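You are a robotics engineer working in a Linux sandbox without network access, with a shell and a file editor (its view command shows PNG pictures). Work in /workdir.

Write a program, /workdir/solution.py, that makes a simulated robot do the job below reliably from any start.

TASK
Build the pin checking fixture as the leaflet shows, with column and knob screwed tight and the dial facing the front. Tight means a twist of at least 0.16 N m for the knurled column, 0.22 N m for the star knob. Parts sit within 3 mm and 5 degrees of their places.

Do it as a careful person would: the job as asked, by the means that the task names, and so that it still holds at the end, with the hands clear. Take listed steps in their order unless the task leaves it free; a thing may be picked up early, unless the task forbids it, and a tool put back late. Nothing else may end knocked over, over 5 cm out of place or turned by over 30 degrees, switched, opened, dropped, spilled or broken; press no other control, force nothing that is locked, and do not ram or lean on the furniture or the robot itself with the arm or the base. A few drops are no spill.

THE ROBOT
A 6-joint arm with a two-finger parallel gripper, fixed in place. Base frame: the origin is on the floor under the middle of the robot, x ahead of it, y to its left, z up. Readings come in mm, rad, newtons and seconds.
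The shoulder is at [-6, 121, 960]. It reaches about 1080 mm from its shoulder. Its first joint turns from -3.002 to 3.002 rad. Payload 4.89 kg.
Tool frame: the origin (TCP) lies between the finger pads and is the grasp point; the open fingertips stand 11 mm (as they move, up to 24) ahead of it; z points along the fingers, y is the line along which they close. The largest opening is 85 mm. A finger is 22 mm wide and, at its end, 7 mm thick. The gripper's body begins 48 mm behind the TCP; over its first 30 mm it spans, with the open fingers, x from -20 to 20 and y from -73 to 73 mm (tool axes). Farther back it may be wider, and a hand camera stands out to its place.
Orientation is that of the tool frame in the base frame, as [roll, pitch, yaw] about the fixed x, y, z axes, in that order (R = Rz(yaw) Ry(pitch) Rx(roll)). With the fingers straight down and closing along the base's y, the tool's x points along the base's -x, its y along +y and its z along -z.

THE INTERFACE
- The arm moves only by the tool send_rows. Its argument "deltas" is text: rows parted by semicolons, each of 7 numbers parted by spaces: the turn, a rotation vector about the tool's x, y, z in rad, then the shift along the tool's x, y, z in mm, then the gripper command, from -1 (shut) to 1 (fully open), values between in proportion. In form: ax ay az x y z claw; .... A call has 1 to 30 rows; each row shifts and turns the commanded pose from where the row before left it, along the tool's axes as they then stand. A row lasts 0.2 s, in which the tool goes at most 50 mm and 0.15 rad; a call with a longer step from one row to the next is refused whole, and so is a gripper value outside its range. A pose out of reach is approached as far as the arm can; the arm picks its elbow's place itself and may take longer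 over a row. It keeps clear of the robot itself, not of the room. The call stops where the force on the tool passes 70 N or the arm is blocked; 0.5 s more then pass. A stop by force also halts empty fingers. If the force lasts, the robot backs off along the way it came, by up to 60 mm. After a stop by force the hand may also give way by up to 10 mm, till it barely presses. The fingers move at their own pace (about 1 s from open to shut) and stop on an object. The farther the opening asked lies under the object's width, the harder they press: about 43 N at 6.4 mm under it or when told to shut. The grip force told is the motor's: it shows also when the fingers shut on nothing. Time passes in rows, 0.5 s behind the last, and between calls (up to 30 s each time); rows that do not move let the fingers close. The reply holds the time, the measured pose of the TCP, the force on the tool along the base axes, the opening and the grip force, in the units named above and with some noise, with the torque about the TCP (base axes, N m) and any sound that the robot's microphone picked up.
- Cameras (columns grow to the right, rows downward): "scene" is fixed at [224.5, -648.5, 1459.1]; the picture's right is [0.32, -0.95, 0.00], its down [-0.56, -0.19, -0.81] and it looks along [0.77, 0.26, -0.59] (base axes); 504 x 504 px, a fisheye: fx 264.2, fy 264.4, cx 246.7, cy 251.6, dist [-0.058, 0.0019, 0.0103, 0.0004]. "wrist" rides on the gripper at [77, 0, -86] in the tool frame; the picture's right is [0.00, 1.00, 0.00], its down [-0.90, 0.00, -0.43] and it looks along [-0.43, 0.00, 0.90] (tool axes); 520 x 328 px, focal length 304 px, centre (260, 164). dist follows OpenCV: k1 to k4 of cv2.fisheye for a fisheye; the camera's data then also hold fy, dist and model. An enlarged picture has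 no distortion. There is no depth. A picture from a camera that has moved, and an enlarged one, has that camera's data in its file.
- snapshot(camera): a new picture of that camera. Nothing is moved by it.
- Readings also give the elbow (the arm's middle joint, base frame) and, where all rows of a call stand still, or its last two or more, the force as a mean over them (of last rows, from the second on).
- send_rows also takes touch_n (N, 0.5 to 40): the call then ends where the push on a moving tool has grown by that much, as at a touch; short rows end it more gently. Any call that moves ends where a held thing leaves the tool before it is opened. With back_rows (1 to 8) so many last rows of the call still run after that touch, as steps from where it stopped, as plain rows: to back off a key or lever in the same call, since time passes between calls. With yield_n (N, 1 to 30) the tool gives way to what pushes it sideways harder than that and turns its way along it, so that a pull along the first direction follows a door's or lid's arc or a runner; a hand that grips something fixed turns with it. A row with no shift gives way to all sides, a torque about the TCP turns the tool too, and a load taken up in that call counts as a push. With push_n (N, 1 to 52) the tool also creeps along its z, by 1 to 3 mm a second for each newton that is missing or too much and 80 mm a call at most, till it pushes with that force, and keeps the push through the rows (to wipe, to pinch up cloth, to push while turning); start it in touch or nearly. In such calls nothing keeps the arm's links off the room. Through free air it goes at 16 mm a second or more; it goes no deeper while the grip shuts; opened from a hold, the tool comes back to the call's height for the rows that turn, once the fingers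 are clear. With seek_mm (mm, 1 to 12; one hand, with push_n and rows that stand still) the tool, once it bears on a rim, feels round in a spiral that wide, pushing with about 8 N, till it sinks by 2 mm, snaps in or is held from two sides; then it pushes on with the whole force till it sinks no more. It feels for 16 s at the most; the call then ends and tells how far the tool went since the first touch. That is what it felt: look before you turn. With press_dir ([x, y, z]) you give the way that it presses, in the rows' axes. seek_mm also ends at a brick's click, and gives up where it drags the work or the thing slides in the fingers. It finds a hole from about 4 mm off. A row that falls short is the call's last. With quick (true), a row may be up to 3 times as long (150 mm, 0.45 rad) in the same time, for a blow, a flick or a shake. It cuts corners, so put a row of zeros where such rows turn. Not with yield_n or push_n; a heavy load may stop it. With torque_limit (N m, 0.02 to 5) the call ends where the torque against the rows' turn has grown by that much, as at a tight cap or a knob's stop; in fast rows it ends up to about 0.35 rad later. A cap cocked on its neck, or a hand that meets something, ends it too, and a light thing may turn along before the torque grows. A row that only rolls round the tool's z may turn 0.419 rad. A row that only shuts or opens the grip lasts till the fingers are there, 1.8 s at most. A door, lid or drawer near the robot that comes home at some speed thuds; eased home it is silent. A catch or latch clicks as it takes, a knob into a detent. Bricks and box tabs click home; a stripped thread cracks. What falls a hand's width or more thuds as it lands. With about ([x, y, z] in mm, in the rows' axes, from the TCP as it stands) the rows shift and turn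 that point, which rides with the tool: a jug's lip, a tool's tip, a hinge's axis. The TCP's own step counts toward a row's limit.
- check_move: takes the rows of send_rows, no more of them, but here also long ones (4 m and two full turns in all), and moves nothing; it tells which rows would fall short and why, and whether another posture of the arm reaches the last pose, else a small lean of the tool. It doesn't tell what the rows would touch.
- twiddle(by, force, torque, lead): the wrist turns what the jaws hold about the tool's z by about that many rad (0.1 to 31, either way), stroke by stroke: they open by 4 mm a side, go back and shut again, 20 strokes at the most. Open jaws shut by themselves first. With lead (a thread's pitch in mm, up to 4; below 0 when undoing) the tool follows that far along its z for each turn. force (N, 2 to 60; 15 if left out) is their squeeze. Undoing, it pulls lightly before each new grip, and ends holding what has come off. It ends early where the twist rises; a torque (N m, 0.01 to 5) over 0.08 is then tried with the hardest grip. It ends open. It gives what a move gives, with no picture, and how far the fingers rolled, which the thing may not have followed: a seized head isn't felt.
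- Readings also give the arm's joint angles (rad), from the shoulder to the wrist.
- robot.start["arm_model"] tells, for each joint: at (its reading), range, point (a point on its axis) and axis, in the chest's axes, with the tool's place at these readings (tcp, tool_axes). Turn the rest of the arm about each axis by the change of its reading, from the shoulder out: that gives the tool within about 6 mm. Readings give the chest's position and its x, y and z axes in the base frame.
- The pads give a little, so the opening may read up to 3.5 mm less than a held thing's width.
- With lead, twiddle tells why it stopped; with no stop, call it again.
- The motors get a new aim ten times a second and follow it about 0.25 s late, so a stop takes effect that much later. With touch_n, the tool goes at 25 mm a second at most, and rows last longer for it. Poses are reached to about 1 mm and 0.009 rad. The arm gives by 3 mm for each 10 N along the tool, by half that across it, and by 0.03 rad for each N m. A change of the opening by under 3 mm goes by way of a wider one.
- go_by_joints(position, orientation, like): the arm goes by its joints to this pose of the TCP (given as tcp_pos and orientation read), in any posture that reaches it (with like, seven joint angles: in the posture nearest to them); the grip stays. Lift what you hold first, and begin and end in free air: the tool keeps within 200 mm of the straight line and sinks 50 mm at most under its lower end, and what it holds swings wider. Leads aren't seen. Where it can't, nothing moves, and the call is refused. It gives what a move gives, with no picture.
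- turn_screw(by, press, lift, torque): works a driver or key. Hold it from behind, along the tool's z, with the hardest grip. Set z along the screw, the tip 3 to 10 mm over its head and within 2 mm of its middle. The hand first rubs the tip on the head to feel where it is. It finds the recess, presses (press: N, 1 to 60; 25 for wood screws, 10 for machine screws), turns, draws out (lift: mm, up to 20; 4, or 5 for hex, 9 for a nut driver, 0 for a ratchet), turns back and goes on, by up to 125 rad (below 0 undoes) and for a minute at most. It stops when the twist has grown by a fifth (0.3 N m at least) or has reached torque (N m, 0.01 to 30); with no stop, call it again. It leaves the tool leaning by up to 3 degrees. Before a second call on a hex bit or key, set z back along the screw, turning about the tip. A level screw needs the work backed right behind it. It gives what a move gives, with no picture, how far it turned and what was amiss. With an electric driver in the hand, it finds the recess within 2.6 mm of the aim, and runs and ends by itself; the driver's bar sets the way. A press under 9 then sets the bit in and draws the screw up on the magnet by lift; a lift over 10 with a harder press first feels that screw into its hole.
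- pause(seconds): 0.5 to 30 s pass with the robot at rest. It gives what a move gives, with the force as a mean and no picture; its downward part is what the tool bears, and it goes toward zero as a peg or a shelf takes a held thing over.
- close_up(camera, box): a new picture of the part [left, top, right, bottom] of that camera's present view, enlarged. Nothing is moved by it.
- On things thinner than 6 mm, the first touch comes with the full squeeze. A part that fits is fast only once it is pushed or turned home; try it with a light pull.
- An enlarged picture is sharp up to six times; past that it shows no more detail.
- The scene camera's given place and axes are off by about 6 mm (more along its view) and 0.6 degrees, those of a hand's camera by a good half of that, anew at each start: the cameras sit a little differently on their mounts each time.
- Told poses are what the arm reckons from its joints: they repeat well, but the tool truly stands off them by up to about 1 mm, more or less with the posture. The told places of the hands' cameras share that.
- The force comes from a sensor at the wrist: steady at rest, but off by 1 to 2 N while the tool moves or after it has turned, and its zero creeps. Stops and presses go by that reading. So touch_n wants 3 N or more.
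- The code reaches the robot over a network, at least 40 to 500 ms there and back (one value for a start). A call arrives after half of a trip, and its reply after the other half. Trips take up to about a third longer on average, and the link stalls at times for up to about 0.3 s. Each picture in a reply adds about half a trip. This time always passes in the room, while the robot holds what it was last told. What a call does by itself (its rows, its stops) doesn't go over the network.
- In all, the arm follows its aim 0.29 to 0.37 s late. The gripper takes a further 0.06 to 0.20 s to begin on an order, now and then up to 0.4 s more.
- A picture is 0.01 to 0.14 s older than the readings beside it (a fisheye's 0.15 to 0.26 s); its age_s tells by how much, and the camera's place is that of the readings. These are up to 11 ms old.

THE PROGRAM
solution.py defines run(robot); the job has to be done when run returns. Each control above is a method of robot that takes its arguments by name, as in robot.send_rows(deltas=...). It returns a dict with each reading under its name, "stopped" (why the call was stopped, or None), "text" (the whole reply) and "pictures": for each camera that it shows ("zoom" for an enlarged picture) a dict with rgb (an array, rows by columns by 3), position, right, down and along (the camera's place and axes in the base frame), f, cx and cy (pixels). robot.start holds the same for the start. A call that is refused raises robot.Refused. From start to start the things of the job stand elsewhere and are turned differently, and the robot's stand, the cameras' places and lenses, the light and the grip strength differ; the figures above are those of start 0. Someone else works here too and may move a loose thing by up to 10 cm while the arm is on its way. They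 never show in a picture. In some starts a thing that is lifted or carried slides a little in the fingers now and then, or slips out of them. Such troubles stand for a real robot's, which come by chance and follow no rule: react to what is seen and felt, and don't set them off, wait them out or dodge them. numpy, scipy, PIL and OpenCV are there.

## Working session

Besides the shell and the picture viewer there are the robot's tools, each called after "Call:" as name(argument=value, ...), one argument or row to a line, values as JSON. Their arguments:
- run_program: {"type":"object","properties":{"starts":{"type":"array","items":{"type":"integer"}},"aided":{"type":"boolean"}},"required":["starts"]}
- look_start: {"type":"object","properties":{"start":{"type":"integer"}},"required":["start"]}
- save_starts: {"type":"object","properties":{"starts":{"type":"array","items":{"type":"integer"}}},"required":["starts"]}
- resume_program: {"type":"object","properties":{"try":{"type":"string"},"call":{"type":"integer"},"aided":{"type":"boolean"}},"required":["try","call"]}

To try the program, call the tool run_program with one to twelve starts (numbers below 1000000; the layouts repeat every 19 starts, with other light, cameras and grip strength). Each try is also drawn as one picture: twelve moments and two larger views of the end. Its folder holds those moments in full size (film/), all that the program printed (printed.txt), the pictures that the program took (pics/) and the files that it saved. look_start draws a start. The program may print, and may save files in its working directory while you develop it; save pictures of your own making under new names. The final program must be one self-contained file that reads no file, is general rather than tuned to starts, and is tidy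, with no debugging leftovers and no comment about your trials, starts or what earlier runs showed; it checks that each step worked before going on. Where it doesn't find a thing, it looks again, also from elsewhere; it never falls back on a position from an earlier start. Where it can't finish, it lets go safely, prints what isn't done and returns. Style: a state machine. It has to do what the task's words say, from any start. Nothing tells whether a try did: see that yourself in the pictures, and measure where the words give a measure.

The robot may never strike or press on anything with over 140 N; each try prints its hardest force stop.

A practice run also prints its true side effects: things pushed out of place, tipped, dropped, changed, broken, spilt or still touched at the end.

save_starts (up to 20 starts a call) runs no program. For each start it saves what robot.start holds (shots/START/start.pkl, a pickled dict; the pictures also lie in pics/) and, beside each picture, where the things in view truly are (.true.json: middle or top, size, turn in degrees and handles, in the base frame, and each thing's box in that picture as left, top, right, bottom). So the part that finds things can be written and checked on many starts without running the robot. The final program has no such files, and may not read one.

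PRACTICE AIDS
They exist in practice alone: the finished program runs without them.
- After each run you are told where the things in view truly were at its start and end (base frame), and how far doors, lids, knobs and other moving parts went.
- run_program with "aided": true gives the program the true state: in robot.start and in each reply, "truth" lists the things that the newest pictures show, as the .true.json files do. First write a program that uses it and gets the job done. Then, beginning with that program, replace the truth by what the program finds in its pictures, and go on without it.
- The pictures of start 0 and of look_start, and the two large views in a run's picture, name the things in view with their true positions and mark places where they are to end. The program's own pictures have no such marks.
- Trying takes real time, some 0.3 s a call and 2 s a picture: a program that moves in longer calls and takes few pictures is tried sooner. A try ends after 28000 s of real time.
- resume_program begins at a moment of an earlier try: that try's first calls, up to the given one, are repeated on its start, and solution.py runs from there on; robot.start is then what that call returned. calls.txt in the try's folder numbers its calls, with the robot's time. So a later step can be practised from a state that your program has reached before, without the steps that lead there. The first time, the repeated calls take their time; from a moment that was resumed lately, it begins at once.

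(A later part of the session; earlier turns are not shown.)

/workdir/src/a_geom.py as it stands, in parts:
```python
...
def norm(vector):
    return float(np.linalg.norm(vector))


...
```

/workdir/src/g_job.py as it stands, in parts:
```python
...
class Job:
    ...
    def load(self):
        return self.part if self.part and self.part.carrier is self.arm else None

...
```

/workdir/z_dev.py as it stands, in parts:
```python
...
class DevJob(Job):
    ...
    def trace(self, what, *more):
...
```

Call:
run_program(
  starts=[8,9,10,11,12,13,14,15,16,17,18,26],
  aided=true,
)

```text
start 8: the program ran to its end; ended at 1290 s after 508 calls; force stops 0; side effects: none; picture: runs/027_start8/film.png
truly, at the start (base frame, mm): fixture base middle [454.0, 459.0, 759.0], turned 24.0 degrees; vee block middle [423.0, 281.0, 753.0], turned -111.0 degrees; end stop middle [338.0, 124.0, 764.0], turned 119.0 degrees; guide rod middle [464.0, 75.0, 788.0], turned -72.0 degrees; gauge arm middle [638.0, 112.0, 747.0], turned 7.0 degrees; brass bush middle [701.0, 207.0, 751.0], turned 163.0 degrees; dial gauge middle [523.0, 252.0, 750.0], turned 134.0 degrees; knurled column middle [587.0, 397.0, 783.0], turned 115.0 degrees; star knob middle [692.0, 588.0, 752.0], turned 144.0 degrees; parts block middle [489.0, -1.0, 767.0], turned -72.0 degrees; blue plug middle [575.0, -177.0, 747.0], turned -90.0 degrees
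truly, at the end (base frame, mm): fixture base middle [454.0, 459.0, 759.0], turned 24.0 degrees; vee block middle [485.0, 431.0, 771.0], turned -156.0 degrees; vee block middle [454.0, 417.0, 771.0], turned -156.0 degrees; reference pin middle [469.0, 424.0, 785.0], turned 114.0 degrees; end stop middle [440.0, 411.0, 776.0], turned 112.0 degrees; guide rod middle [433.0, 506.0, 790.0], turned 114.0 degrees; height sleeve middle [446.0, 477.0, 804.0], turned 108.0 degrees; gauge arm middle [452.0, 465.0, 821.0], turned 24.0 degrees; thick washer middle [446.0, 477.0, 833.0], turned -72.0 degrees; brass bush middle [470.0, 424.0, 826.0], turned 109.0 degrees; dial gauge middle [470.0, 424.0, 848.0], turned 24.0 degrees; knurled column middle [446.0, 477.0, 808.0], turned 141.0 degrees; star knob middle [446.0, 477.0, 850.0], turned -107.0 degrees; pin cradle middle [401.0, 611.0, 750.0], turned -79.0 degrees; leaflet middle [871.0, 372.0, 873.0], turned -98.0 degrees

start 9: the program ran to its end; ended at 1122 s after 434 calls; force stops 0; side effects: none; picture: runs/027_start9/film.png
truly, at the start (base frame, mm): fixture base middle [544.0, 210.0, 759.0], turned -90.0 degrees; vee block middle [556.0, 566.0, 753.0], turned -5.0 degrees; vee block middle [586.0, 368.0, 753.0], turned -143.0 degrees; reference pin middle [426.0, 495.0, 763.0], turned -21.0 degrees; end stop middle [323.0, 72.0, 764.0], turned 158.0 degrees; guide rod middle [625.0, 12.0, 788.0], turned -92.0 degrees; height sleeve middle [665.0, 321.0, 750.0], turned 24.0 degrees; gauge arm middle [375.0, 150.0, 747.0], turned 111.0 degrees; thick washer middle [631.0, 90.0, 744.0], turned -61.0 degrees; dial gauge middle [477.0, 19.0, 750.0], turned -156.0 degrees; knurled column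 middle [701.0, 373.0, 783.0], turned 116.0 degrees; star knob middle [682.0, 506.0, 752.0], turned -46.0 degrees; pin cradle middle [426.0, 495.0, 750.0], turned -111.0 degrees
truly, at the end (base frame, mm): fixture base middle [544.0, 210.0, 759.0], turned -90.0 degrees; vee block middle [506.0, 227.0, 771.0], turned -90.0 degrees; vee block middle [506.0, 193.0, 771.0], turned 90.0 degrees; reference pin middle [506.0, 209.0, 785.0], turned -180.0 degrees; end stop middle [506.0, 243.0, 776.0], turned -53.0 degrees; guide rod middle [596.0, 210.0, 790.0], turned -30.0 degrees; height sleeve middle [564.0, 210.0, 804.0], turned -82.0 degrees; gauge arm middle [550.0, 210.0, 821.0], turned -90.0 degrees; thick washer middle [564.0, 210.0, 833.0], turned -77.0 degrees; brass bush middle [506.0, 210.0, 826.0], turned 120.0 degrees; dial gauge middle [506.0, 210.0, 848.0], turned -90.0 degrees; knurled column middle [564.0, 210.0, 808.0], turned 26.0 degrees; star knob middle [564.0, 210.0, 850.0], turned 65.0 degrees; leaflet middle [879.0, 190.0, 873.0], turned -83.0 degrees; parts block middle [622.0, -68.0, 767.0], turned -92.0 degrees

start 10: the program ran to its end; ended at 1263 s after 493 calls; force stops 0; side effects: none; picture: runs/027_start10/film.png
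truly, at the start (base frame, mm): fixture base middle [674.0, 278.0, 759.0], turned 160.0 degrees; vee block middle [714.0, 434.0, 753.0], turned -79.0 degrees; vee block middle [914.0, 541.0, 753.0], turned 66.0 degrees; reference pin middle [627.0, 518.0, 763.0], turned -3.0 degrees; end stop middle [765.0, -80.0, 764.0], turned 25.0 degrees; guide rod middle [834.0, -29.0, 788.0], turned -81.0 degrees; height sleeve middle [643.0, 155.0, 750.0], turned 9.0 degrees; gauge arm middle [626.0, -34.0, 747.0], turned -125.0 degrees; thick washer middle [757.0, 478.0, 744.0], turned -26.0 degrees; brass bush middle [825.0, 44.0, 751.0], turned 7.0 degrees; dial gauge middle [706.0, 80.0, 750.0], turned -91.0 degrees; knurled column middle [883.0, 337.0, 783.0], turned 123.0 degrees; star knob middle [846.0, 431.0, 752.0], turned 51.0 degrees; parts block middle [847.0, -108.0, 767.0], turned -81.0 degrees; blue plug middle [775.0, -327.0, 747.0], turned -90.0 degrees; blue lead middle [636.0, -395.0, 743.0]
truly, at the end (base frame, mm): fixture base middle [674.0, 278.0, 759.0], turned 160.0 degrees; vee block middle [671.0, 320.0, 771.0], turned -20.0 degrees; vee block middle [703.0, 308.0, 771.0], turned -20.0 degrees; reference pin middle [686.0, 314.0, 785.0], turned -110.0 degrees; end stop middle [717.0, 303.0, 776.0], turned -84.0 degrees; guide rod middle [656.0, 229.0, 790.0], turned -124.0 degrees; height sleeve middle [667.0, 259.0, 804.0], turned -176.0 degrees; gauge arm middle [672.0, 272.0, 821.0], turned 159.0 degrees; thick washer middle [667.0, 259.0, 833.0], turned -111.0 degrees; brass bush middle [688.0, 314.0, 826.0], turned -75.0 degrees; dial gauge middle [688.0, 314.0, 848.0], turned 160.0 degrees; knurled column middle [667.0, 259.0, 808.0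], turned -4.0 degrees; star knob middle [667.0, 259.0, 850.0], turned 11.0 degrees; pin cradle middle [627.0, 518.0, 750.0], turned -92.0 degrees

start 11: the program ran to its end; ended at 1353 s after 512 calls; force stops 0; side effects: none; picture: runs/027_start11/film.png
truly, at the start (base frame, mm): fixture base middle [641.0, 129.0, 759.0], turned -87.0 degrees; vee block middle [811.0, 270.0, 753.0], turned -147.0 degrees; vee block middle [772.0, 513.0, 753.0], turned -30.0 degrees; reference pin middle [576.0, 503.0, 763.0], turned -7.0 degrees; end stop middle [839.0, 158.0, 764.0], turned 93.0 degrees; guide rod middle [874.0, 50.0, 788.0], turned -95.0 degrees; height sleeve middle [739.0, 444.0, 750.0], turned 71.0 degrees; gauge arm middle [736.0, -130.0, 747.0], turned -168.0 degrees; thick washer middle [576.0, 241.0, 744.0], turned 79.0 degrees; brass bush middle [626.0, -96.0, 751.0], turned 66.0 degrees; dial gauge middle [836.0, -221.0, 750.0], turned -137.0 degrees; knurled column middle [808.0, 324.0, 783.0], turned -134.0 degrees; star knob middle [678.0, 409.0, 752.0], turned -93.0 degrees
truly, at the end (base frame, mm): fixture base middle [641.0, 129.0, 759.0], turned -87.0 degrees; vee block middle [604.0, 110.0, 771.0], turned 93.0 degrees; vee block middle [602.0, 144.0, 771.0], turned -87.0 degrees; reference pin middle [603.0, 127.0, 785.0], turned 3.0 degrees; end stop middle [602.0, 160.0, 776.0], turned -9.0 degrees; guide rod middle [693.0, 132.0, 790.0], turned -27.0 degrees; height sleeve middle [661.0, 130.0, 804.0], turned -75.0 degrees; gauge arm middle [648.0, 129.0, 821.0], turned -87.0 degrees; thick washer middle [661.0, 130.0, 833.0], turned 6.0 degrees; brass bush middle [603.0, 127.0, 826.0], turned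 57.0 degrees; dial gauge middle [604.0, 127.0, 848.0], turned -87.0 degrees; knurled column middle [661.0, 130.0, 808.0], turned 141.0 degrees; star knob middle [661.0, 130.0, 850.0], turned 4.0 degrees; diameter gauge head middle [905.0, -415.0, 788.0], turned -90.0 degrees; blue plug middle [775.0, -327.0, 747.0], turned -90.0 degrees; blue plug middle [775.0, -463.0, 747.0], turned -90.0 degrees

start 12: the program ran to its end; ended at 1233 s after 531 calls; force stops 0; side effects: none; picture: runs/027_start12/film.png
truly, at the start (base frame, mm): fixture base middle [539.0, 235.0, 759.0], turned -17.0 degrees; vee block middle [420.0, 486.0, 753.0], turned -8.0 degrees; vee block middle [607.0, 490.0, 753.0], turned -161.0 degrees; reference pin middle [534.0, 500.0, 763.0], turned -28.0 degrees; end stop middle [669.0, 41.0, 764.0], turned 158.0 degrees; guide rod middle [622.0, -34.0, 788.0], turned -66.0 degrees; height sleeve middle [419.0, 321.0, 750.0], turned -179.0 degrees; gauge arm middle [523.0, -18.0, 747.0], turned -180.0 degrees; thick washer middle [557.0, 107.0, 744.0], turned 10.0 degrees; brass bush middle [711.0, 95.0, 751.0], turned 162.0 degrees; dial gauge middle [477.0, -170.0, 750.0], turned -93.0 degrees; knurled column middle [612.0, 389.0, 783.0], turned 104.0 degrees; star knob middle [795.0, 378.0, 752.0], turned 170.0 degrees; pin cradle middle [534.0, 500.0, 750.0], turned -118.0 degrees
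truly, at the end (base frame, mm): fixture base middle [539.0, 235.0, 759.0], turned -17.0 degrees; vee block middle [544.0, 194.0, 771.0], turned 163.0 degrees; vee block middle [512.0, 204.0, 771.0], turned 163.0 degrees; end stop middle [497.0, 208.0, 776.0], turned -161.0 degrees; guide rod middle [554.0, 285.0, 790.0], turned 58.0 degrees; height sleeve middle [545.0, 254.0, 804.0], turned 164.0 degrees; gauge arm middle [541.0, 241.0, 821.0], turned -17.0 degrees; brass bush middle [701.0, 0.0, 750.0], turned 62.0 degrees; knurled column middle [545.0, 254.0, 808.0], turned -23.0 degrees; star knob middle [545.0, 254.0, 850.0], turned -42.0 degrees; pin cradle middle [534.0, 500.0, 750.0], turned -118.0 degrees; leaflet middle [901.0, 127.0, 873.0], turned -90.0 degrees

start 13: the program ran to its end; ended at 577 s after 303 calls; force stops 0; side effects: none; picture: runs/027_start13/film.png
truly, at the start (base frame, mm): fixture base middle [484.0, 356.0, 759.0], turned 88.0 degrees; vee block middle [395.0, 546.0, 753.0], turned 172.0 degrees; vee block middle [560.0, 169.0, 753.0], turned -22.0 degrees; reference pin middle [458.0, 540.0, 763.0], turned 21.0 degrees; end stop middle [618.0, -202.0, 764.0], turned -102.0 degrees; guide rod middle [679.0, 52.0, 788.0], turned -86.0 degrees; height sleeve middle [680.0, 490.0, 750.0], turned -34.0 degrees; gauge arm middle [513.0, 9.0, 747.0], turned 30.0 degrees; thick washer middle [666.0, 325.0, 744.0], turned -56.0 degrees; brass bush middle [752.0, -85.0, 751.0], turned 7.0 degrees; dial gauge middle [645.0, 224.0, 750.0], turned -155.0 degrees; knurled column middle [765.0, 305.0, 783.0], turned -96.0 degrees; star knob middle [608.0, 509.0, 752.0], turned 96.0 degrees; parts block middle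 [685.0, -28.0, 767.0], turned -86.0 degrees; blue plug middle [625.0, -277.0, 747.0], turned -90.0 degrees
truly, at the end (base frame, mm): fixture base middle [484.0, 356.0, 759.0], turned 88.0 degrees; vee block middle [522.0, 372.0, 771.0], turned 89.0 degrees; vee block middle [522.0, 338.0, 771.0], turned -92.0 degrees; reference pin middle [522.0, 355.0, 786.0], turned 180.0 degrees; end stop middle [521.0, 322.0, 776.0], turned -149.0 degrees; guide rod middle [679.0, 52.0, 788.0], turned -86.0 degrees; height sleeve middle [680.0, 490.0, 750.0], turned -34.0 degrees; gauge arm middle [513.0, 9.0, 747.0], turned 30.0 degrees; thick washer middle [666.0, 325.0, 744.0], turned -56.0 degrees; dial gauge middle [505.0, -185.0, 750.0], turned 45.0 degrees; knurled column middle [765.0, 305.0, 783.0], turned -96.0 degrees; star knob middle [608.0, 509.0, 752.0], turned 96.0 degrees; leaflet middle [939.0, 225.0, 873.0], turned -83.0 degrees; pin cradle middle [458.0, 540.0, 750.0], turned -69.0 degrees

start 14: the program ran to its end; ended at 635 s after 311 calls; force stops 0; side effects: none; picture: runs/027_start14/film.png
truly, at the start (base frame, mm): fixture base middle [597.0, 211.0, 759.0], turned 112.0 degrees; vee block middle [583.0, 72.0, 753.0], turned 125.0 degrees; vee block middle [780.0, 277.0, 753.0], turned 36.0 degrees; reference pin middle [655.0, 502.0, 763.0], turned -36.0 degrees; end stop middle [543.0, -23.0, 764.0], turned -98.0 degrees; guide rod middle [810.0, 58.0, 788.0], turned -82.0 degrees; height sleeve middle [881.0, 240.0, 750.0], turned -87.0 degrees; gauge arm middle [698.0, 16.0, 747.0], turned -21.0 degrees; thick washer middle [860.0, 372.0, 744.0], turned -124.0 degrees; dial gauge middle [817.0, -210.0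, 750.0], turned 117.0 degrees; knurled column middle [661.0, 341.0, 783.0], turned -72.0 degrees; star knob middle [728.0, 390.0, 752.0], turned 67.0 degrees
truly, at the end (base frame, mm): fixture base middle [597.0, 211.0, 759.0], turned 112.0 degrees; vee block middle [626.0, 240.0, 771.0], turned 112.0 degrees; vee block middle [639.0, 209.0, 771.0], turned 112.0 degrees; reference pin middle [632.0, 225.0, 786.0], turned 23.0 degrees; guide rod middle [810.0, 58.0, 788.0], turned -82.0 degrees; height sleeve middle [881.0, 240.0, 750.0], turned -87.0 degrees; gauge arm middle [698.0, 16.0, 747.0], turned -21.0 degrees; thick washer middle [860.0, 372.0, 744.0], turned -124.0 degrees; brass bush middle [695.0, -29.0, 765.0], turned 145.0 degrees; dial gauge middle [817.0, -210.0, 750.0], turned 117.0 degrees; knurled column middle [710.0, 374.0, 761.0], turned -60.0 degrees; star knob middle [746.0, 407.0, 754.0], turned 65.0 degrees; blue plug middle [725.0, -327.0, 747.0], turned -90.0 degrees; blue lead middle [586.0, -395.0, 743.0]; parts block middle [821.0, -21.0, 767.0], turned -82.0 degrees; blue plug middle [725.0, -463.0, 747.0], turned -90.0 degrees

start 15: the program ran to its end; ended at 1112 s after 433 calls; force stops 0; side effects: none; picture: runs/027_start15/film.png
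truly, at the start (base frame, mm): fixture base middle [612.0, 266.0, 759.0], turned 82.0 degrees; vee block middle [611.0, 545.0, 753.0], turned 123.0 degrees; vee block middle [643.0, 399.0, 753.0], turned -28.0 degrees; end stop middle [554.0, 46.0, 764.0], turned 174.0 degrees; guide rod middle [660.0, 130.0, 788.0], turned -90.0 degrees; height sleeve middle [478.0, 414.0, 750.0], turned -120.0 degrees; gauge arm middle [463.0, 59.0, 747.0], turned -66.0 degrees; thick washer middle [449.0, 496.0, 744.0], turned -180.0 degrees; brass bush middle [615.0, 32.0, 751.0], turned -15.0 degrees; dial gauge middle [781.0, -72.0, 750.0], turned -84.0 degrees; knurled column middle [543.0, 511.0, 783.0], turned 96.0 degrees; star knob middle [613.0, 638.0, 752.0], turned 99.0 degrees; parts block middle [660.0, 50.0, 767.0], turned -90.0 degrees; blue plug middle [625.0, -177.0, 747.0], turned -90.0 degrees; diameter gauge head middle [755.0, -265.0, 788.0], turned -90.0 degrees; blue lead middle [486.0, -245.0, 743.0]
truly, at the end (base frame, mm): fixture base middle [612.0, 266.0, 759.0], turned 82.0 degrees; vee block middle [651.0, 277.0, 771.0], turned 83.0 degrees; vee block middle [647.0, 244.0, 771.0], turned -97.0 degrees; reference pin middle [649.0, 261.0, 785.0], turned 173.0 degrees; end stop middle [645.0, 228.0, 776.0], turned 77.0 degrees; guide rod middle [560.0, 273.0, 790.0], turned -157.0 degrees; height sleeve middle [592.0, 268.0, 804.0], turned -159.0 degrees; gauge arm middle [605.0, 266.0, 821.0], turned 82.0 degrees; thick washer middle [592.0, 268.0, 833.0], turned 141.0 degrees; brass bush middle [649.0, 260.0, 826.0], turned 97.0 degrees; dial gauge middle [649.0, 260.0, 848.0], turned 82.0 degrees; knurled column middle [592.0, 268.0, 808.0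], turned 179.0 degrees; star knob middle [592.0, 268.0, 850.0], turned -4.0 degrees; parts block middle [660.0, 50.0, 767.0], turned -90.0 degrees; leaflet middle [910.0, 349.0, 873.0], turned -100.0 degrees

start 16: the program ran to its end; ended at 1320 s after 559 calls; force stops 0; side effects: none; picture: runs/027_start16/film.png
truly, at the start (base frame, mm): fixture base middle [638.0, 240.0, 759.0], turned -1.0 degrees; vee block middle [884.0, 189.0, 753.0], turned 177.0 degrees; vee block middle [625.0, 548.0, 753.0], turned -93.0 degrees; reference pin middle [710.0, 495.0, 763.0], turned 25.0 degrees; end stop middle [794.0, 302.0, 764.0], turned -75.0 degrees; guide rod middle [792.0, 76.0, 788.0], turned -95.0 degrees; height sleeve middle [605.0, 441.0, 750.0], turned -12.0 degrees; gauge arm middle [668.0, -105.0, 747.0], turned 108.0 degrees; brass bush middle [857.0, 105.0, 751.0], turned 98.0 degrees; dial gauge middle [775.0, 214.0, 750.0], turned 123.0 degrees; parts block middle [785.0, -4.0, 767.0], turned -95.0 degrees; blue plug middle [775.0, -227.0, 747.0], turned -90.0 degrees; blue lead middle [636.0, -295.0, 743.0]
truly, at the end (base frame, mm): fixture base middle [638.0, 240.0, 759.0], turned -1.0 degrees; vee block middle [655.0, 201.0, 774.0], turned 179.0 degrees; vee block middle [620.0, 202.0, 771.0], turned 179.0 degrees; reference pin middle [636.0, 195.0, 790.0], turned 56.0 degrees; end stop middle [605.0, 203.0, 776.0], turned -133.0 degrees; guide rod middle [639.0, 292.0, 790.0], turned -15.0 degrees; height sleeve middle [638.0, 260.0, 804.0], turned 47.0 degrees; gauge arm middle [638.0, 247.0, 821.0], turned -1.0 degrees; thick washer middle [638.0, 260.0, 833.0], turned -101.0 degrees; brass bush middle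 [637.0, 202.0, 826.0], turned 52.0 degrees; dial gauge middle [638.0, 202.0, 848.0], turned 1.0 degrees; knurled column middle [638.0, 260.0, 808.0], turned 69.0 degrees; star knob middle [638.0, 260.0, 850.0], turned -148.0 degrees; parts block middle [785.0, -4.0, 767.0], turned -95.0 degrees; pin cradle middle [711.0, 495.0, 750.0], turned -65.0 degrees

start 17: the program ran to its end; ended at 1032 s after 444 calls; force stops 0; side effects: none; picture: runs/027_start17/film.png
truly, at the start (base frame, mm): fixture base middle [570.0, 344.0, 759.0], turned -100.0 degrees; vee block middle [644.0, 499.0, 753.0], turned -107.0 degrees; vee block middle [406.0, 492.0, 753.0], turned 97.0 degrees; reference pin middle [452.0, 580.0, 763.0], turned -15.0 degrees; end stop middle [683.0, 405.0, 764.0], turned 0.0 degrees; guide rod middle [619.0, 156.0, 788.0], turned -78.0 degrees; height sleeve middle [346.0, 473.0, 750.0], turned -139.0 degrees; gauge arm middle [412.0, -27.0, 747.0], turned 38.0 degrees; thick washer middle [353.0, 628.0, 744.0], turned -107.0 degrees; brass bush middle [351.0, 210.0, 751.0], turned -74.0 degrees; dial gauge middle [467.0, 102.0, 750.0], turned 46.0 degrees; knurled column middle [544.0, 487.0, 783.0], turned 59.0 degrees; star knob middle [550.0, 554.0, 752.0], turned -51.0 degrees; parts block middle [636.0, 77.0, 767.0], turned -78.0 degrees; blue plug middle [575.0, -177.0, 747.0], turned -90.0 degrees; leaflet middle [862.0, 268.0, 873.0], turned -103.0 degrees
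truly, at the end (base frame, mm): fixture base middle [570.0, 344.0, 759.0], turned -101.0 degrees; vee block middle [535.0, 368.0, 771.0], turned -101.0 degrees; vee block middle [529.0, 334.0, 771.0], turned 79.0 degrees; reference pin middle [532.0, 351.0, 785.0], turned -11.0 degrees; end stop middle [538.0, 383.0, 776.0], turned -116.0 degrees; guide rod middle [621.0, 335.0, 790.0], turned -145.0 degrees; gauge arm middle [576.0, 343.0, 821.0], turned -101.0 degrees; thick washer middle [590.0, 341.0, 833.0], turned -179.0 degrees; brass bush middle [533.0, 351.0, 826.0], turned 156.0 degrees; dial gauge middle [533.0, 351.0, 848.0], turned -100.0 degrees; knurled column middle [589.0, 341.0, 808.0], turned -41.0 degrees; star knob middle [589.0, 341.0, 850.0], turned 56.0 degrees; leaflet middle [862.0, 268.0, 873.0], turned -103.0 degrees; parts block middle [636.0, 77.0, 767.0], turned -78.0 degrees; pin cradle middle [452.0, 580.0, 750.0], turned -105.0 degrees

start 18: the program ran to its end; ended at 1272 s after 440 calls; force stops 0; side effects: none; picture: runs/027_start18/film.png
truly, at the start (base frame, mm): fixture base middle [464.0, 191.0, 759.0], turned -106.0 degrees; vee block middle [616.0, 240.0, 753.0], turned -96.0 degrees; vee block middle [641.0, 550.0, 753.0], turned 16.0 degrees; reference pin middle [372.0, 575.0, 763.0], turned -13.0 degrees; end stop middle [677.0, 304.0, 764.0], turned -50.0 degrees; guide rod middle [642.0, 78.0, 788.0], turned -91.0 degrees; height sleeve middle [435.0, 655.0, 750.0], turned -58.0 degrees; gauge arm middle [467.0, 2.0, 747.0], turned 69.0 degrees; thick washer middle [686.0, 419.0, 744.0], turned 48.0 degrees; brass bush middle [453.0, 72.0, 751.0], turned -70.0 degrees; dial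 gauge middle [647.0, 158.0, 750.0], turned 75.0 degrees; knurled column middle [601.0, 420.0, 783.0], turned -21.0 degrees; star knob middle [479.0, 440.0, 752.0], turned -87.0 degrees; pin cradle middle [372.0, 575.0, 750.0], turned -103.0 degrees; parts block middle [640.0, -2.0, 767.0], turned -91.0 degrees
truly, at the end (base frame, mm): fixture base middle [464.0, 191.0, 759.0], turned -106.0 degrees; vee block middle [432.0, 218.0, 771.0], turned -107.0 degrees; vee block middle [423.0, 185.0, 771.0], turned -107.0 degrees; reference pin middle [427.0, 201.0, 785.0], turned -17.0 degrees; end stop middle [437.0, 233.0, 776.0], turned -110.0 degrees; guide rod middle [514.0, 176.0, 790.0], turned -136.0 degrees; gauge arm middle [470.0, 189.0, 821.0], turned -106.0 degrees; thick washer middle [483.0, 185.0, 833.0], turned 31.0 degrees; brass bush middle [427.0, 201.0, 826.0], turned 61.0 degrees; dial gauge middle [427.0, 201.0, 848.0], turned -107.0 degrees; knurled column middle [483.0, 185.0, 808.0], turned -128.0 degrees; star knob middle [483.0, 185.0, 850.0], turned -12.0 degrees; parts block middle [640.0, -2.0, 767.0], turned -91.0 degrees

start 26: the program ran to its end; ended at 1443 s after 638 calls; force stops 0; side effects: none; picture: runs/027_start26/film.png
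truly, at the start (base frame, mm): fixture base middle [765.0, 202.0, 759.0], turned 110.0 degrees; vee block middle [654.0, 434.0, 753.0], turned 41.0 degrees; vee block middle [852.0, 481.0, 753.0], turned 96.0 degrees; reference pin middle [572.0, 449.0, 763.0], turned 28.0 degrees; end stop middle [556.0, 54.0, 764.0], turned -179.0 degrees; guide rod middle [791.0, 7.0, 788.0], turned -102.0 degrees; height sleeve middle [685.0, 518.0, 750.0], turned 75.0 degrees; gauge arm middle [632.0, -82.0, 747.0], turned -81.0 degrees; thick washer middle [509.0, 550.0, 744.0], turned 180.0 degrees; brass bush middle [597.0, 41.0, 751.0], turned 165.0 degrees; dial gauge middle [831.0, -97.0, 750.0], turned 165.0 degrees; knurled column middle [624.0, 275.0, 783.0], turned 71.0 degrees; star knob middle [689.0, 340.0, 752.0], turned 102.0 degrees; pin cradle middle [573.0, 449.0, 750.0], turned -62.0 degrees
truly, at the end (base frame, mm): fixture base middle [765.0, 202.0, 759.0], turned 110.0 degrees; vee block middle [807.0, 198.0, 771.0], turned 110.0 degrees; vee block middle [795.0, 231.0, 771.0], turned 110.0 degrees; reference pin middle [801.0, 215.0, 785.0], turned -160.0 degrees; end stop middle [812.0, 184.0, 776.0], turned -138.0 degrees; guide rod middle [716.0, 184.0, 790.0], turned 20.0 degrees; height sleeve middle [746.0, 195.0, 804.0], turned -160.0 degrees; gauge arm middle [759.0, 200.0, 821.0], turned 110.0 degrees; thick washer middle [746.0, 195.0, 833.0], turned -140.0 degrees; dial gauge middle [801.0, 215.0, 848.0], turned 110.0 degrees; knurled column middle [746.0, 195.0, 808.0], turned -178.0 degrees; star knob middle [746.0, 195.0, 850.0], turned 84.0 degrees; leaflet middle [1032.0, 127.0, 873.0], turned -97.0 degrees; parts block middle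 [774.0, -72.0, 767.0], turned -102.0 degrees
```

```bash
cd /workdir; cat > ev.py <<'E'
"""python ev.py RUN..: last true poses (aided logs) against the seats"""
import pickle,sys,math,numpy as np
SE={'end stop':(-32.5,-38,776),'reference pin':(0,-38,785.3),'knurled column':(0,20,807.5),'guide rod':(0,52,790.5),'height sleeve':(0,20,804),'gauge arm':(0,6.8,821),'thick washer':(0,20,832.5),'star knob':(0,20,849.7),'brass bush':(0,-38,826.5),'dial gauge':(0,-38,848.5)}
for run in sys.argv[1:]:
    L=pickle.load(open(f'/workdir/runs/{run}/log.pkl','rb')); last={}; vees=[]
    for l in L:
        T=l[2].get('truth') or []
        for t in T: last[t['name']]=t
        v=[t for t in T if t['name']=='vee block']
        if len(v)==2: vees=v
    b=last['fixture base']; a=math.radians(b['yaw']); R=np.array([[math.cos(a),math.sin(a)],[-math.sin(a),math.cos(a)]]); out=[]
    for t in vees+[last[n] for n in SE if n in last]:
        p=np.r_[R@(np.array(t['centre'][:2])-b['centre'][:2]),t['centre'][2]]
        s=SE.get(t['name']) or (math.copysign(17,p[0]),-38,771); d=np.linalg.norm(p-s)
        tilt=min(t['tilt'],180-t['tilt']) if t['name'].split()[-1] in('rod','sleeve','washer','arm') else abs(t['tilt']-90) if 'pin' in t['name'] else t['tilt']
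        dy=(t['yaw']-b['yaw']+180)%360-180
        yaw=abs(dy) if t['name'] in('gauge arm','dial gauge') else min(abs(dy),180-abs(dy)) if 'vee' in t['name'] else 0
        if d>1.8 or max(tilt,yaw)>=2: out.append('%s d%.1f t%d y%d%s'%(t['name'].split()[-1],d,tilt,yaw,' BAD' if d>3 or math.hypot(tilt,yaw)>5 else ''))
    print(run,'FAIL' if any('BAD' in o for o in out) else 'ok  ','; '.join(out)[:150],'|',open(f'/workdir/runs/{run}/trace.txt').read().strip().split('\n')[-1][:60])
E
python ev.py 027_start{8,9,10,11,12,13,14,15,16,17,18,26}; N=30 ./ts.sh 027_start{8,9,10,11,15,17,18} | cut -c1-160
```

```text
027_start8 ok    | The fixture is built.
027_start9 ok    | The fixture is built.
027_start10 ok    | The fixture is built.
027_start11 ok    | Not done: reference pin
027_start12 FAIL bush d274.4 t90 y0 BAD; gauge d385.0 t90 y76 BAD | Not done: brass bush, dial gauge
027_start13 FAIL column d306.4 t0 y0 BAD; rod d393.1 t0 y0 BAD; sleeve d259.5 t0 y0 BAD; arm d356.8 t0 y58 BAD; washer d222.8 t0 y0 BAD; knob d231.2 t0 y0 BAD; bush d5 | Not done: reference pin, knurled column, guide rod, height s
027_start14 FAIL column d220.3 t78 y0 BAD; rod d293.4 t0 y0 BAD; sleeve d309.5 t0 y0 BAD; arm d232.4 t0 y133 BAD; washer d339.8 t0 y0 BAD; knob d280.4 t9 y0 BAD; bush  | Not done: knurled column, guide rod, height sleeve, gauge ar
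027_start15 ok    | The fixture is built.
027_start16 FAIL block d3.2 t170 y0 BAD; pin d8.5 t6 y0 BAD; gauge d0.8 t0 y2 | The fixture is built.
027_start17 ok    | The fixture is built.
027_start18 ok    | The fixture is built.
027_start26 ok    | The fixture is built.
=== 027_start8
   hemmed in True  @seat 48
   touches 4
   IN-HAND error (tool frame) [ 0.72 -0.19  3.53] tilt 0.7  @verify 68
   touches 4
   IN-HAND error (tool frame) [ 0.43 -0.62  2.49] tilt 1.3  @verify 164
   twist 0.18 0.23 0.26 0.29 0.27 0.3 0.45 0.39
thick washer, carry: the arm did not get there (stopped in row 8: the held thing left the tool; the commanded pose is now the measured one)  @carry 311
>> recover thick washer call 312 t=712
>> hunt thick washer call 314 t=716
>> inspect thick washer call 320 t=729
   hemmed in True  @screw 374
   touches 4
   twist 0.08 0.1 0.1 0.13 0.18 0.19 0.22 0.29 0.3 0.37
brass bush, carry: the arm did not get there (stopped in row 9: the held thing left the tool; the commanded pose is now the measured one)  @carry 425
>> recover brass bush call 426 t=1111
>> hunt brass bush call 428 t=1115
>> inspect brass bush call 434 t=1126
>> inspect dial gauge call 501 t=1272
>> finish dial gauge call 507 t=1286
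The fixture is built.  @finish 507
=== 027_start9
   touches 2
   verify s=0.77 seen=1.00 [ 1.38 -0.36 -4.41 -0.06 -0.42 -0.55] reference pin misfit 1.8 mm 1.6 up 0.7 deg  @verify 147
   IN-HAND error (tool frame) [0.79 0.12 2.29] tilt 0.5  @verify 147
   twist 0.16 0.24 0.22 0.27 0.28 0.3 0.43 0.35
gauge arm, grip: the fingers shut to 0 mm, not to 28 mm  @grip 257
>> recover gauge arm call 261 t=608
   twist 0.09 0.09 0.1 0.12 0.14 0.15 0.2 0.24 0.29 0.34
>> inspect dial gauge call 427 t=1103
>> finish dial gauge call 433 t=1119
The fixture is built.  @finish 433
=== 027_start10
   plan left vee block MOVE w 36 open 52 lean pick 30 tips [ 0.3  0.  10. ] goal [ 640. -260.  740.    0.    0.  -90.]
>> set_down left vee block call 43 t=98
   touches 2
   IN-HAND error (tool frame) [-0.48  0.02  2.74] tilt 0.5  @verify 167
   twist 0.19 0.25 0.28 0.26 0.27 0.4 0.36
star knob, grip: the fingers shut to 0 mm, not to 36 mm  @grip 337
>> recover star knob call 341 t=788
   plan star knob MOVE w 35.5 open 51.5 lean pick 15 tips [ 0.5 -0.8 20.4] goal [ 640. -260.  765.  180.    0.    0.]
   aim s=0.34 seen=1.00 [ 0.27 -2.59  0.06  0.    0.   12.53]  @aim 346
star knob, aim: it is not where it was seen  @aim 346
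>> recover star knob call 350 t=807
>> hunt star knob call 353 t=813
   plan star knob MOVE w 35.5 open 51.5 lean pick 15 tips [ 1.7  0.  10.2] goal [ 640. -260.  740.    0.    0.  -45.]
>> set_down star knob call 371 t=848
   twist 0.08 0.08 0.08 0.12 0.12 0.13 0.17 0.2 0.22 0.26 0.31 0.36
>> inspect dial gauge call 486 t=1247
   inspect s=0.57 seen=0.33 [-0.14 -0.09  0.05 -0.03  0.03  0.  ] knurled column  @inspect 486
>> finish dial gauge call 492 t=1259
The fixture is built.  @finish 492
=== 027_start11
   twist 0.12 0.14 0.19 0.21 0.21 0.25 0.2 0.35 0.59
   load s=0.60 seen=0.64 [-0.17 -0.03 -0.01  0.01  0.01 -0.03]  @grip 314
   twist 0.11 0.13 0.14 0.13 0.14 0.19 0.24 0.25 0.3 0.4
   plan dial gauge MOVE w 56 open 72 lean pick 0 tips [0.  4.5 0. ] goal [ 635. -200.  750.   -0.  127. -127.]
>> set_down dial gauge call 392 t=1078
>> inspect dial gauge call 431 t=1168
   inspect s=0.59 seen=0.57 [ 0.46 -0.33 -0.08  0.    0.03  0.14] reference pin  @inspect 431
   verify s=0.73 seen=0.54 [ 3.47 -0.24 -2.07 -0.02 -0.01  2.34] reference pin misfit 3.3 mm 0.2 up 0.7 deg  @inspect 431
reference pin: it sits 3.3 mm and 0.7 degrees off its place  @inspect 431
reference pin, prepare: there is no way to grip it  @prepare 437
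>> recover reference pin call 437 t=1180
>> hunt reference pin call 439 t=1189
reference pin, prepare: there is no way to grip it  @prepare 451
>> recover reference pin call 451 t=1218
>> hunt reference pin call 453 t=1225
>> hunt reference pin call 473 t=1266
>> hunt reference pin call 483 t=1287
>> hunt reference pin call 505 t=1335
>> finish reference pin call 511 t=1348
Not done: reference pin  @finish 511
=== 027_start15
   IN-HAND error (tool frame) [ 0.51 -0.68  2.35] tilt 0.7  @verify 143
   twist 0.25 0.25 0.26 0.27 0.5 | 0.11 0.11 0.17 0.17 0.17 0.22 0.24 0.28 0.37
   plan dial gauge MOVE w 56 open 72 lean pick 0 tips [ 0.   4.5 -0. ] goal [ 504. -236.  750.  -85.   35.  -35.]
>> set_down dial gauge call 386 t=1008
>> inspect dial gauge call 426 t=1096
>> finish dial gauge call 432 t=1107
The fixture is built.  @finish 432
=== 027_start17
   touches 2
   IN-HAND error (tool frame) [0.39 0.9  2.42] tilt 2.3  @verify 146
   twist 0.13 0.17 0.21 0.23 0.23 0.26 0.29 0.34 0.3 0.25 0.2 0.19 0.15 0.08 0.32 0.43 0.36
height sleeve, grip: the fingers shut to 0 mm, not to 24 mm  @grip 234
>> recover height sleeve call 238 t=494
   load s=0.47 seen=0.64 [-0.44 -0.09 -0.11 -0.   -0.12 -0.05]  @grip 340
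   twist 0.08 0.14 0.11 0.13 0.15 0.17 0.22 0.3 0.33
>> inspect dial gauge call 437 t=1016
>> finish dial gauge call 443 t=1029
The fixture is built.  @finish 443
=== 027_start18
   IN-HAND error (tool frame) [ 1.1  -0.25  1.62] tilt 0.9  @verify 85
   IN-HAND error (tool frame) [-0.14  0.21  2.9 ] tilt 1.4  @verify 143
   twist 0.12 0.15 0.19 0.21 0.23 0.27 0.25 0.36 0.54
   load s=0.57 seen=0.64 [-0.01 -0.06 -0.04 -0.01 -0.01 -0.  ]  @grip 315
   twist 0.1 0.09 0.11 0.11 0.13 0.17 0.18 0.23 0.28 0.35
   plan dial gauge MOVE w 56 open 72 lean pick 0 tips [-0.   4.5 -0. ] goal [425. 415. 750. -69. -69.  69.]
>> set_down dial gauge call 393 t=1151
>> inspect dial gauge call 433 t=1250
>> finish dial gauge call 439 t=1268
The fixture is built.  @finish 439
```

```bash
cd /workdir; N=42 ./ts.sh 027_start{12,13,14,16,26} | cut -c1-170
```

```text
=== 027_start12
bench, calibrate: the base is not seen  @calibrate 19
>> recover  call 19 t=17
   WRONG brass bush None [711.0, 95.0, 751.0]  @calibrate 40
   touches 2
   load s=0.37 seen=0.54 [-0.22  0.05  0.   -0.01 -0.01  0.01]  @carry 96
   touches 5
   IN-HAND error (tool frame) [ 0.26 -0.16  3.11] tilt 0.5  @verify 180
   twist 0.17 0.21 0.26 0.29 0.29 0.29 0.47
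   IN-HAND error (tool frame) [-0.21 -0.53  0.17] tilt 3.1  @verify 309
   load s=0.60 seen=0.64 [-0.38  0.09 -0.03  0.   -0.   -0.02]  @grip 348
   twist 0.11 0.1 0.12 0.11 0.16 0.17 0.22 0.23 0.29 0.35
brass bush, grip: the fingers shut to 0 mm, not to 20 mm  @grip 391
>> recover brass bush call 395 t=978
   plan brass bush MOVE w 20 open 36 lean pick 0 tips [-0. -0. 20.] goal [ 505. -310.  762.   69.  166.    0.]
   aim s=0.30 seen=1.00 [-0.61 -4.27  1.39 -0.    0.   -0.1 ]  @aim 400
brass bush, aim: it is not where it was seen  @aim 400
>> recover brass bush call 404 t=993
>> hunt brass bush call 407 t=999
   plan brass bush MOVE w 20 open 36 lean pick 0 tips [-0. -0. 20.] goal [ 505. -310.  762.  166.  -69.   -0.]
   aim s=0.44 seen=1.00 [-3.89  0.87  0.86 -0.   -0.    0.11]  @aim 425
brass bush, aim: it is not where it was seen  @aim 425
>> recover brass bush call 429 t=1040
>> hunt brass bush call 432 t=1046
brass bush, hunt: the brass bush is not found  @hunt 432
>> recover brass bush call 456 t=1091
>> hunt brass bush call 458 t=1093
>> hunt brass bush call 470 t=1117
brass bush, hunt: the brass bush is not found  @hunt 470
>> recover brass bush call 494 t=1164
>> hunt brass bush call 496 t=1167
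>> hunt brass bush call 504 t=1184
brass bush, hunt: the brass bush is not found  @hunt 504
>> recover brass bush call 528 t=1228
>> finish brass bush call 530 t=1230
Not done: brass bush, dial gauge  @finish 530
=== 027_start13
   touches 2
   verify s=0.56 seen=0.98 [-1.85  0.33  0.53  0.01  0.22  0.07] reference pin misfit 1.5 mm 6.5 up 0.2 deg  @verify 146
reference pin: it sits 6.7 mm and 0.2 degrees off its place  @verify 146
   IN-HAND error (tool frame) [ 1.65 -0.2  -3.48] tilt 0.7  @verify 146
   aim s=0.42 seen=0.94 [-0.92  0.12 -2.01  0.   -0.   -0.42]  @aim 152
reference pin, aim: it is not where it was seen  @aim 152
>> recover reference pin call 156 t=273
>> hunt reference pin call 159 t=279
   plan dial gauge MOVE w 56 open 72 lean pick 0 tips [-0.   4.5 -0. ] goal [ 491. -171.  750.  -85.  -35.   35.]
>> set_down dial gauge call 177 t=320
>> hunt reference pin call 188 t=345
reference pin, hunt: the reference pin is not found  @hunt 188
>> recover reference pin call 212 t=394
>> hunt reference pin call 214 t=396
reference pin, prepare: there is no way to grip it  @prepare 230
>> recover reference pin call 230 t=428
>> hunt reference pin call 232 t=433
reference pin, prepare: there is no way to grip it  @prepare 248
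>> recover reference pin call 248 t=471
>> hunt reference pin call 250 t=475
reference pin, hunt: the reference pin is not found  @hunt 250
>> recover reference pin call 274 t=521
>> hunt reference pin call 276 t=523
reference pin, hunt: the reference pin is not found  @hunt 276
>> recover reference pin call 300 t=573
>> finish reference pin call 302 t=575
Not done: reference pin, knurled column, guide rod, height sleeve, gauge arm, thick washer, star knob, brass bush, dial gauge  @finish 302
=== 027_start14
left vee block, lift: it has slipped out of the fingers  @lift 42
>> recover left vee block call 43 t=91
>> hunt left vee block call 46 t=99
>> inspect left vee block call 52 t=109
   IN-HAND error (tool frame) [ 0.12 -0.54  1.77] tilt 0.9  @verify 170
knurled column, carry: the arm did not get there (stopped in row 8: the held thing left the tool; the commanded pose is now the measured one)  @carry 186
>> recover knurled column call 187 t=371
>> hunt knurled column call 189 t=374
knurled column, hunt: the knurled column is not found  @hunt 189
>> recover knurled column call 213 t=422
>> hunt knurled column call 215 t=425
>> inspect knurled column call 221 t=438
   plan knurled column MOVE w 26 open 42 lean pick 36 tips [-0.   5.6 20.2] goal [ 590. -255.  740.    0.    0.  135.]
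   aim s=0.33 seen=1.00 [ 1.44  2.59  0.16  0.   -0.    1.14]  @aim 229
knurled column, aim: it is not where it was seen  @aim 229
>> recover knurled column call 233 t=470
>> hunt knurled column call 236 t=476
   plan knurled column MOVE w 26 open 42 lean pick 6 tips [ 0.   6.5 23.5] goal [ 560. -285.  756.  -91.   37.  -34.]
   aim s=0.41 seen=0.90 [ 0.61 -2.48 -0.87  0.   -0.   -1.81]  @aim 244
knurled column, aim: it is not where it was seen  @aim 244
>> recover knurled column call 248 t=503
>> hunt knurled column call 251 t=510
   plan knurled column MOVE w 26 open 42 lean pick 6 tips [ 0.   6.5 23.5] goal [ 590. -212.  756.   -0.  134. -120.]
   aim s=0.48 seen=1.00 [-0.75  4.45  0.79 -0.   -0.   -6.4 ]  @aim 259
knurled column, aim: it is not where it was seen  @aim 259
>> recover knurled column call 263 t=536
>> hunt knurled column call 266 t=543
knurled column, hunt: the knurled column is not found  @hunt 266
>> recover knurled column call 290 t=591
>> hunt knurled column call 292 t=594
>> finish knurled column call 310 t=632
Not done: knurled column, guide rod, height sleeve, gauge arm, thick washer, star knob, brass bush, dial gauge  @finish 310
=== 027_start16
   WRONG right vee block None [884.0, 189.0, 753.0]  @calibrate 19
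   touches 3
>> hunt right vee block call 66 t=130
   plan right vee block MOVE w 36 open 52 lean pick 30 tips [-5.2  0.  17.5] goal [621.  26. 746. -35.  85.  35.]
   aim s=0.23 seen=1.00 [-2.1  -3.6   0.89 -0.   -0.   -5.67]  @aim 76
right vee block, aim: it is not where it was seen  @aim 76
>> recover right vee block call 80 t=156
>> hunt right vee block call 83 t=162
>> hunt right vee block call 97 t=190
   plan right vee block MOVE w 36 open 52 lean pick 30 tips [-5.2  0.  17.5] goal [621.  26. 746. -35.  85.  35.]
>> set_down right vee block call 131 t=254
   plan right vee block MOVE w 36 open 52 lean pick 60 tips [-4.7  0.  10.6] goal [ 640. -260.  740.    0.    0.    0.]
   load s=0.54 seen=0.66 [-0.27 -0.17 -0.07  0.   -0.01  0.06]  @grip 146
>> set_down right vee block call 152 t=302
   touches 2
   IN-HAND error (tool frame) [-0.94  0.03  1.89] tilt 1.0  @verify 188
   verify s=0.61 seen=0.96 [-2.45 -0.06 -3.29  0.02 -0.44  2.39] reference pin misfit 2.0 mm 2.7 up 2.4 deg  @verify 246
   IN-HAND error (tool frame) [ 2.68 -0.21  5.1 ] tilt 2.3  @verify 246
   twist 0.25 0.29 0.28 0.25 0.51
   plan thick washer MOVE w 26 open 42 lean pick 30 tips [5.6 5.6 7.3] goal [ 640. -195.  740.    0.    0.  -90.]
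>> set_down thick washer call 390 t=830
   plan star knob MOVE w 35.5 open 51.5 lean pick 15 tips [ 1.7  0.  10.2] goal [ 640. -195.  740.    0.    0.  -90.]
   load s=0.58 seen=0.63 [-0.5  -0.39 -0.14  0.01 -0.09  0.02]  @grip 435
>> set_down star knob call 441 t=924
   twist 0.1 0.11 0.12 0.13 0.15 0.18 0.22 0.28 0.3 0.42
   IN-HAND error (tool frame) [-2.77 -0.68  2.75] tilt 0.4  @verify 548
>> inspect dial gauge call 552 t=1303
   inspect s=0.55 seen=0.43 [ 0.12  0.02 -0.03  0.    0.02  0.04] right vee block  @inspect 552
   inspect s=0.49 seen=0.42 [ 0.24 -0.12  0.    0.    0.01 -0.02] reference pin  @inspect 552
   verify s=0.56 seen=0.46 [ 0.51 -0.69 -0.49  0.01 -0.35 -1.63] reference pin misfit 1.7 mm 2.2 up 1.1 deg  @inspect 552
   inspect s=0.60 seen=0.28 [-0.01  0.05  0.05  0.   -0.    0.  ] brass bush  @inspect 552
>> finish dial gauge call 558 t=1316
The fixture is built.  @finish 558
=== 027_start26
   touches 2
   load s=0.57 seen=0.64 [-0.25  0.04  0.01  0.01 -0.02  0.01]  @carry 75
end stop, lift: it has slipped out of the fingers  @lift 103
>> recover end stop call 104 t=193
>> hunt end stop call 107 t=200
>> inspect end stop call 113 t=213
   IN-HAND error (tool frame) [-0.15 -0.74  1.94] tilt 1.6  @verify 175
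   twist 0.27 0.36 0.45 | 0.11 0.13 0.12 0.19 0.17 0.18 0.24 0.27 0.32
brass bush, carry: the arm did not get there (stopped in row 8: the held thing left the tool; the commanded pose is now the measured one)  @carry 389
>> recover brass bush call 390 t=995
>> hunt brass bush call 392 t=999
>> inspect brass bush call 398 t=1010
   plan dial gauge MOVE w 56 open 72 lean pick 15 tips [-8.3 -2.8 -4.8] goal [ 576. -269.  750.  -42. -101.  101.]
>> set_down dial gauge call 447 t=1109
dial gauge, seat: it does not go in  @seat 472
   touches 32
>> recover dial gauge call 570 t=1308
>> set_down dial gauge call 571 t=1310
   verify s=0.82 seen=0.96 [ 0.28 -0.43 -1.47  0.24  0.17 -0.23] dial gauge misfit 0.5 mm 1.5 up 74.8 deg  @verify 606
dial gauge: it sits 1.5 mm and 74.8 degrees off its place  @verify 606
>> inspect dial gauge call 631 t=1429
>> finish dial gauge call 637 t=1440
The fixture is built.  @finish 637
```

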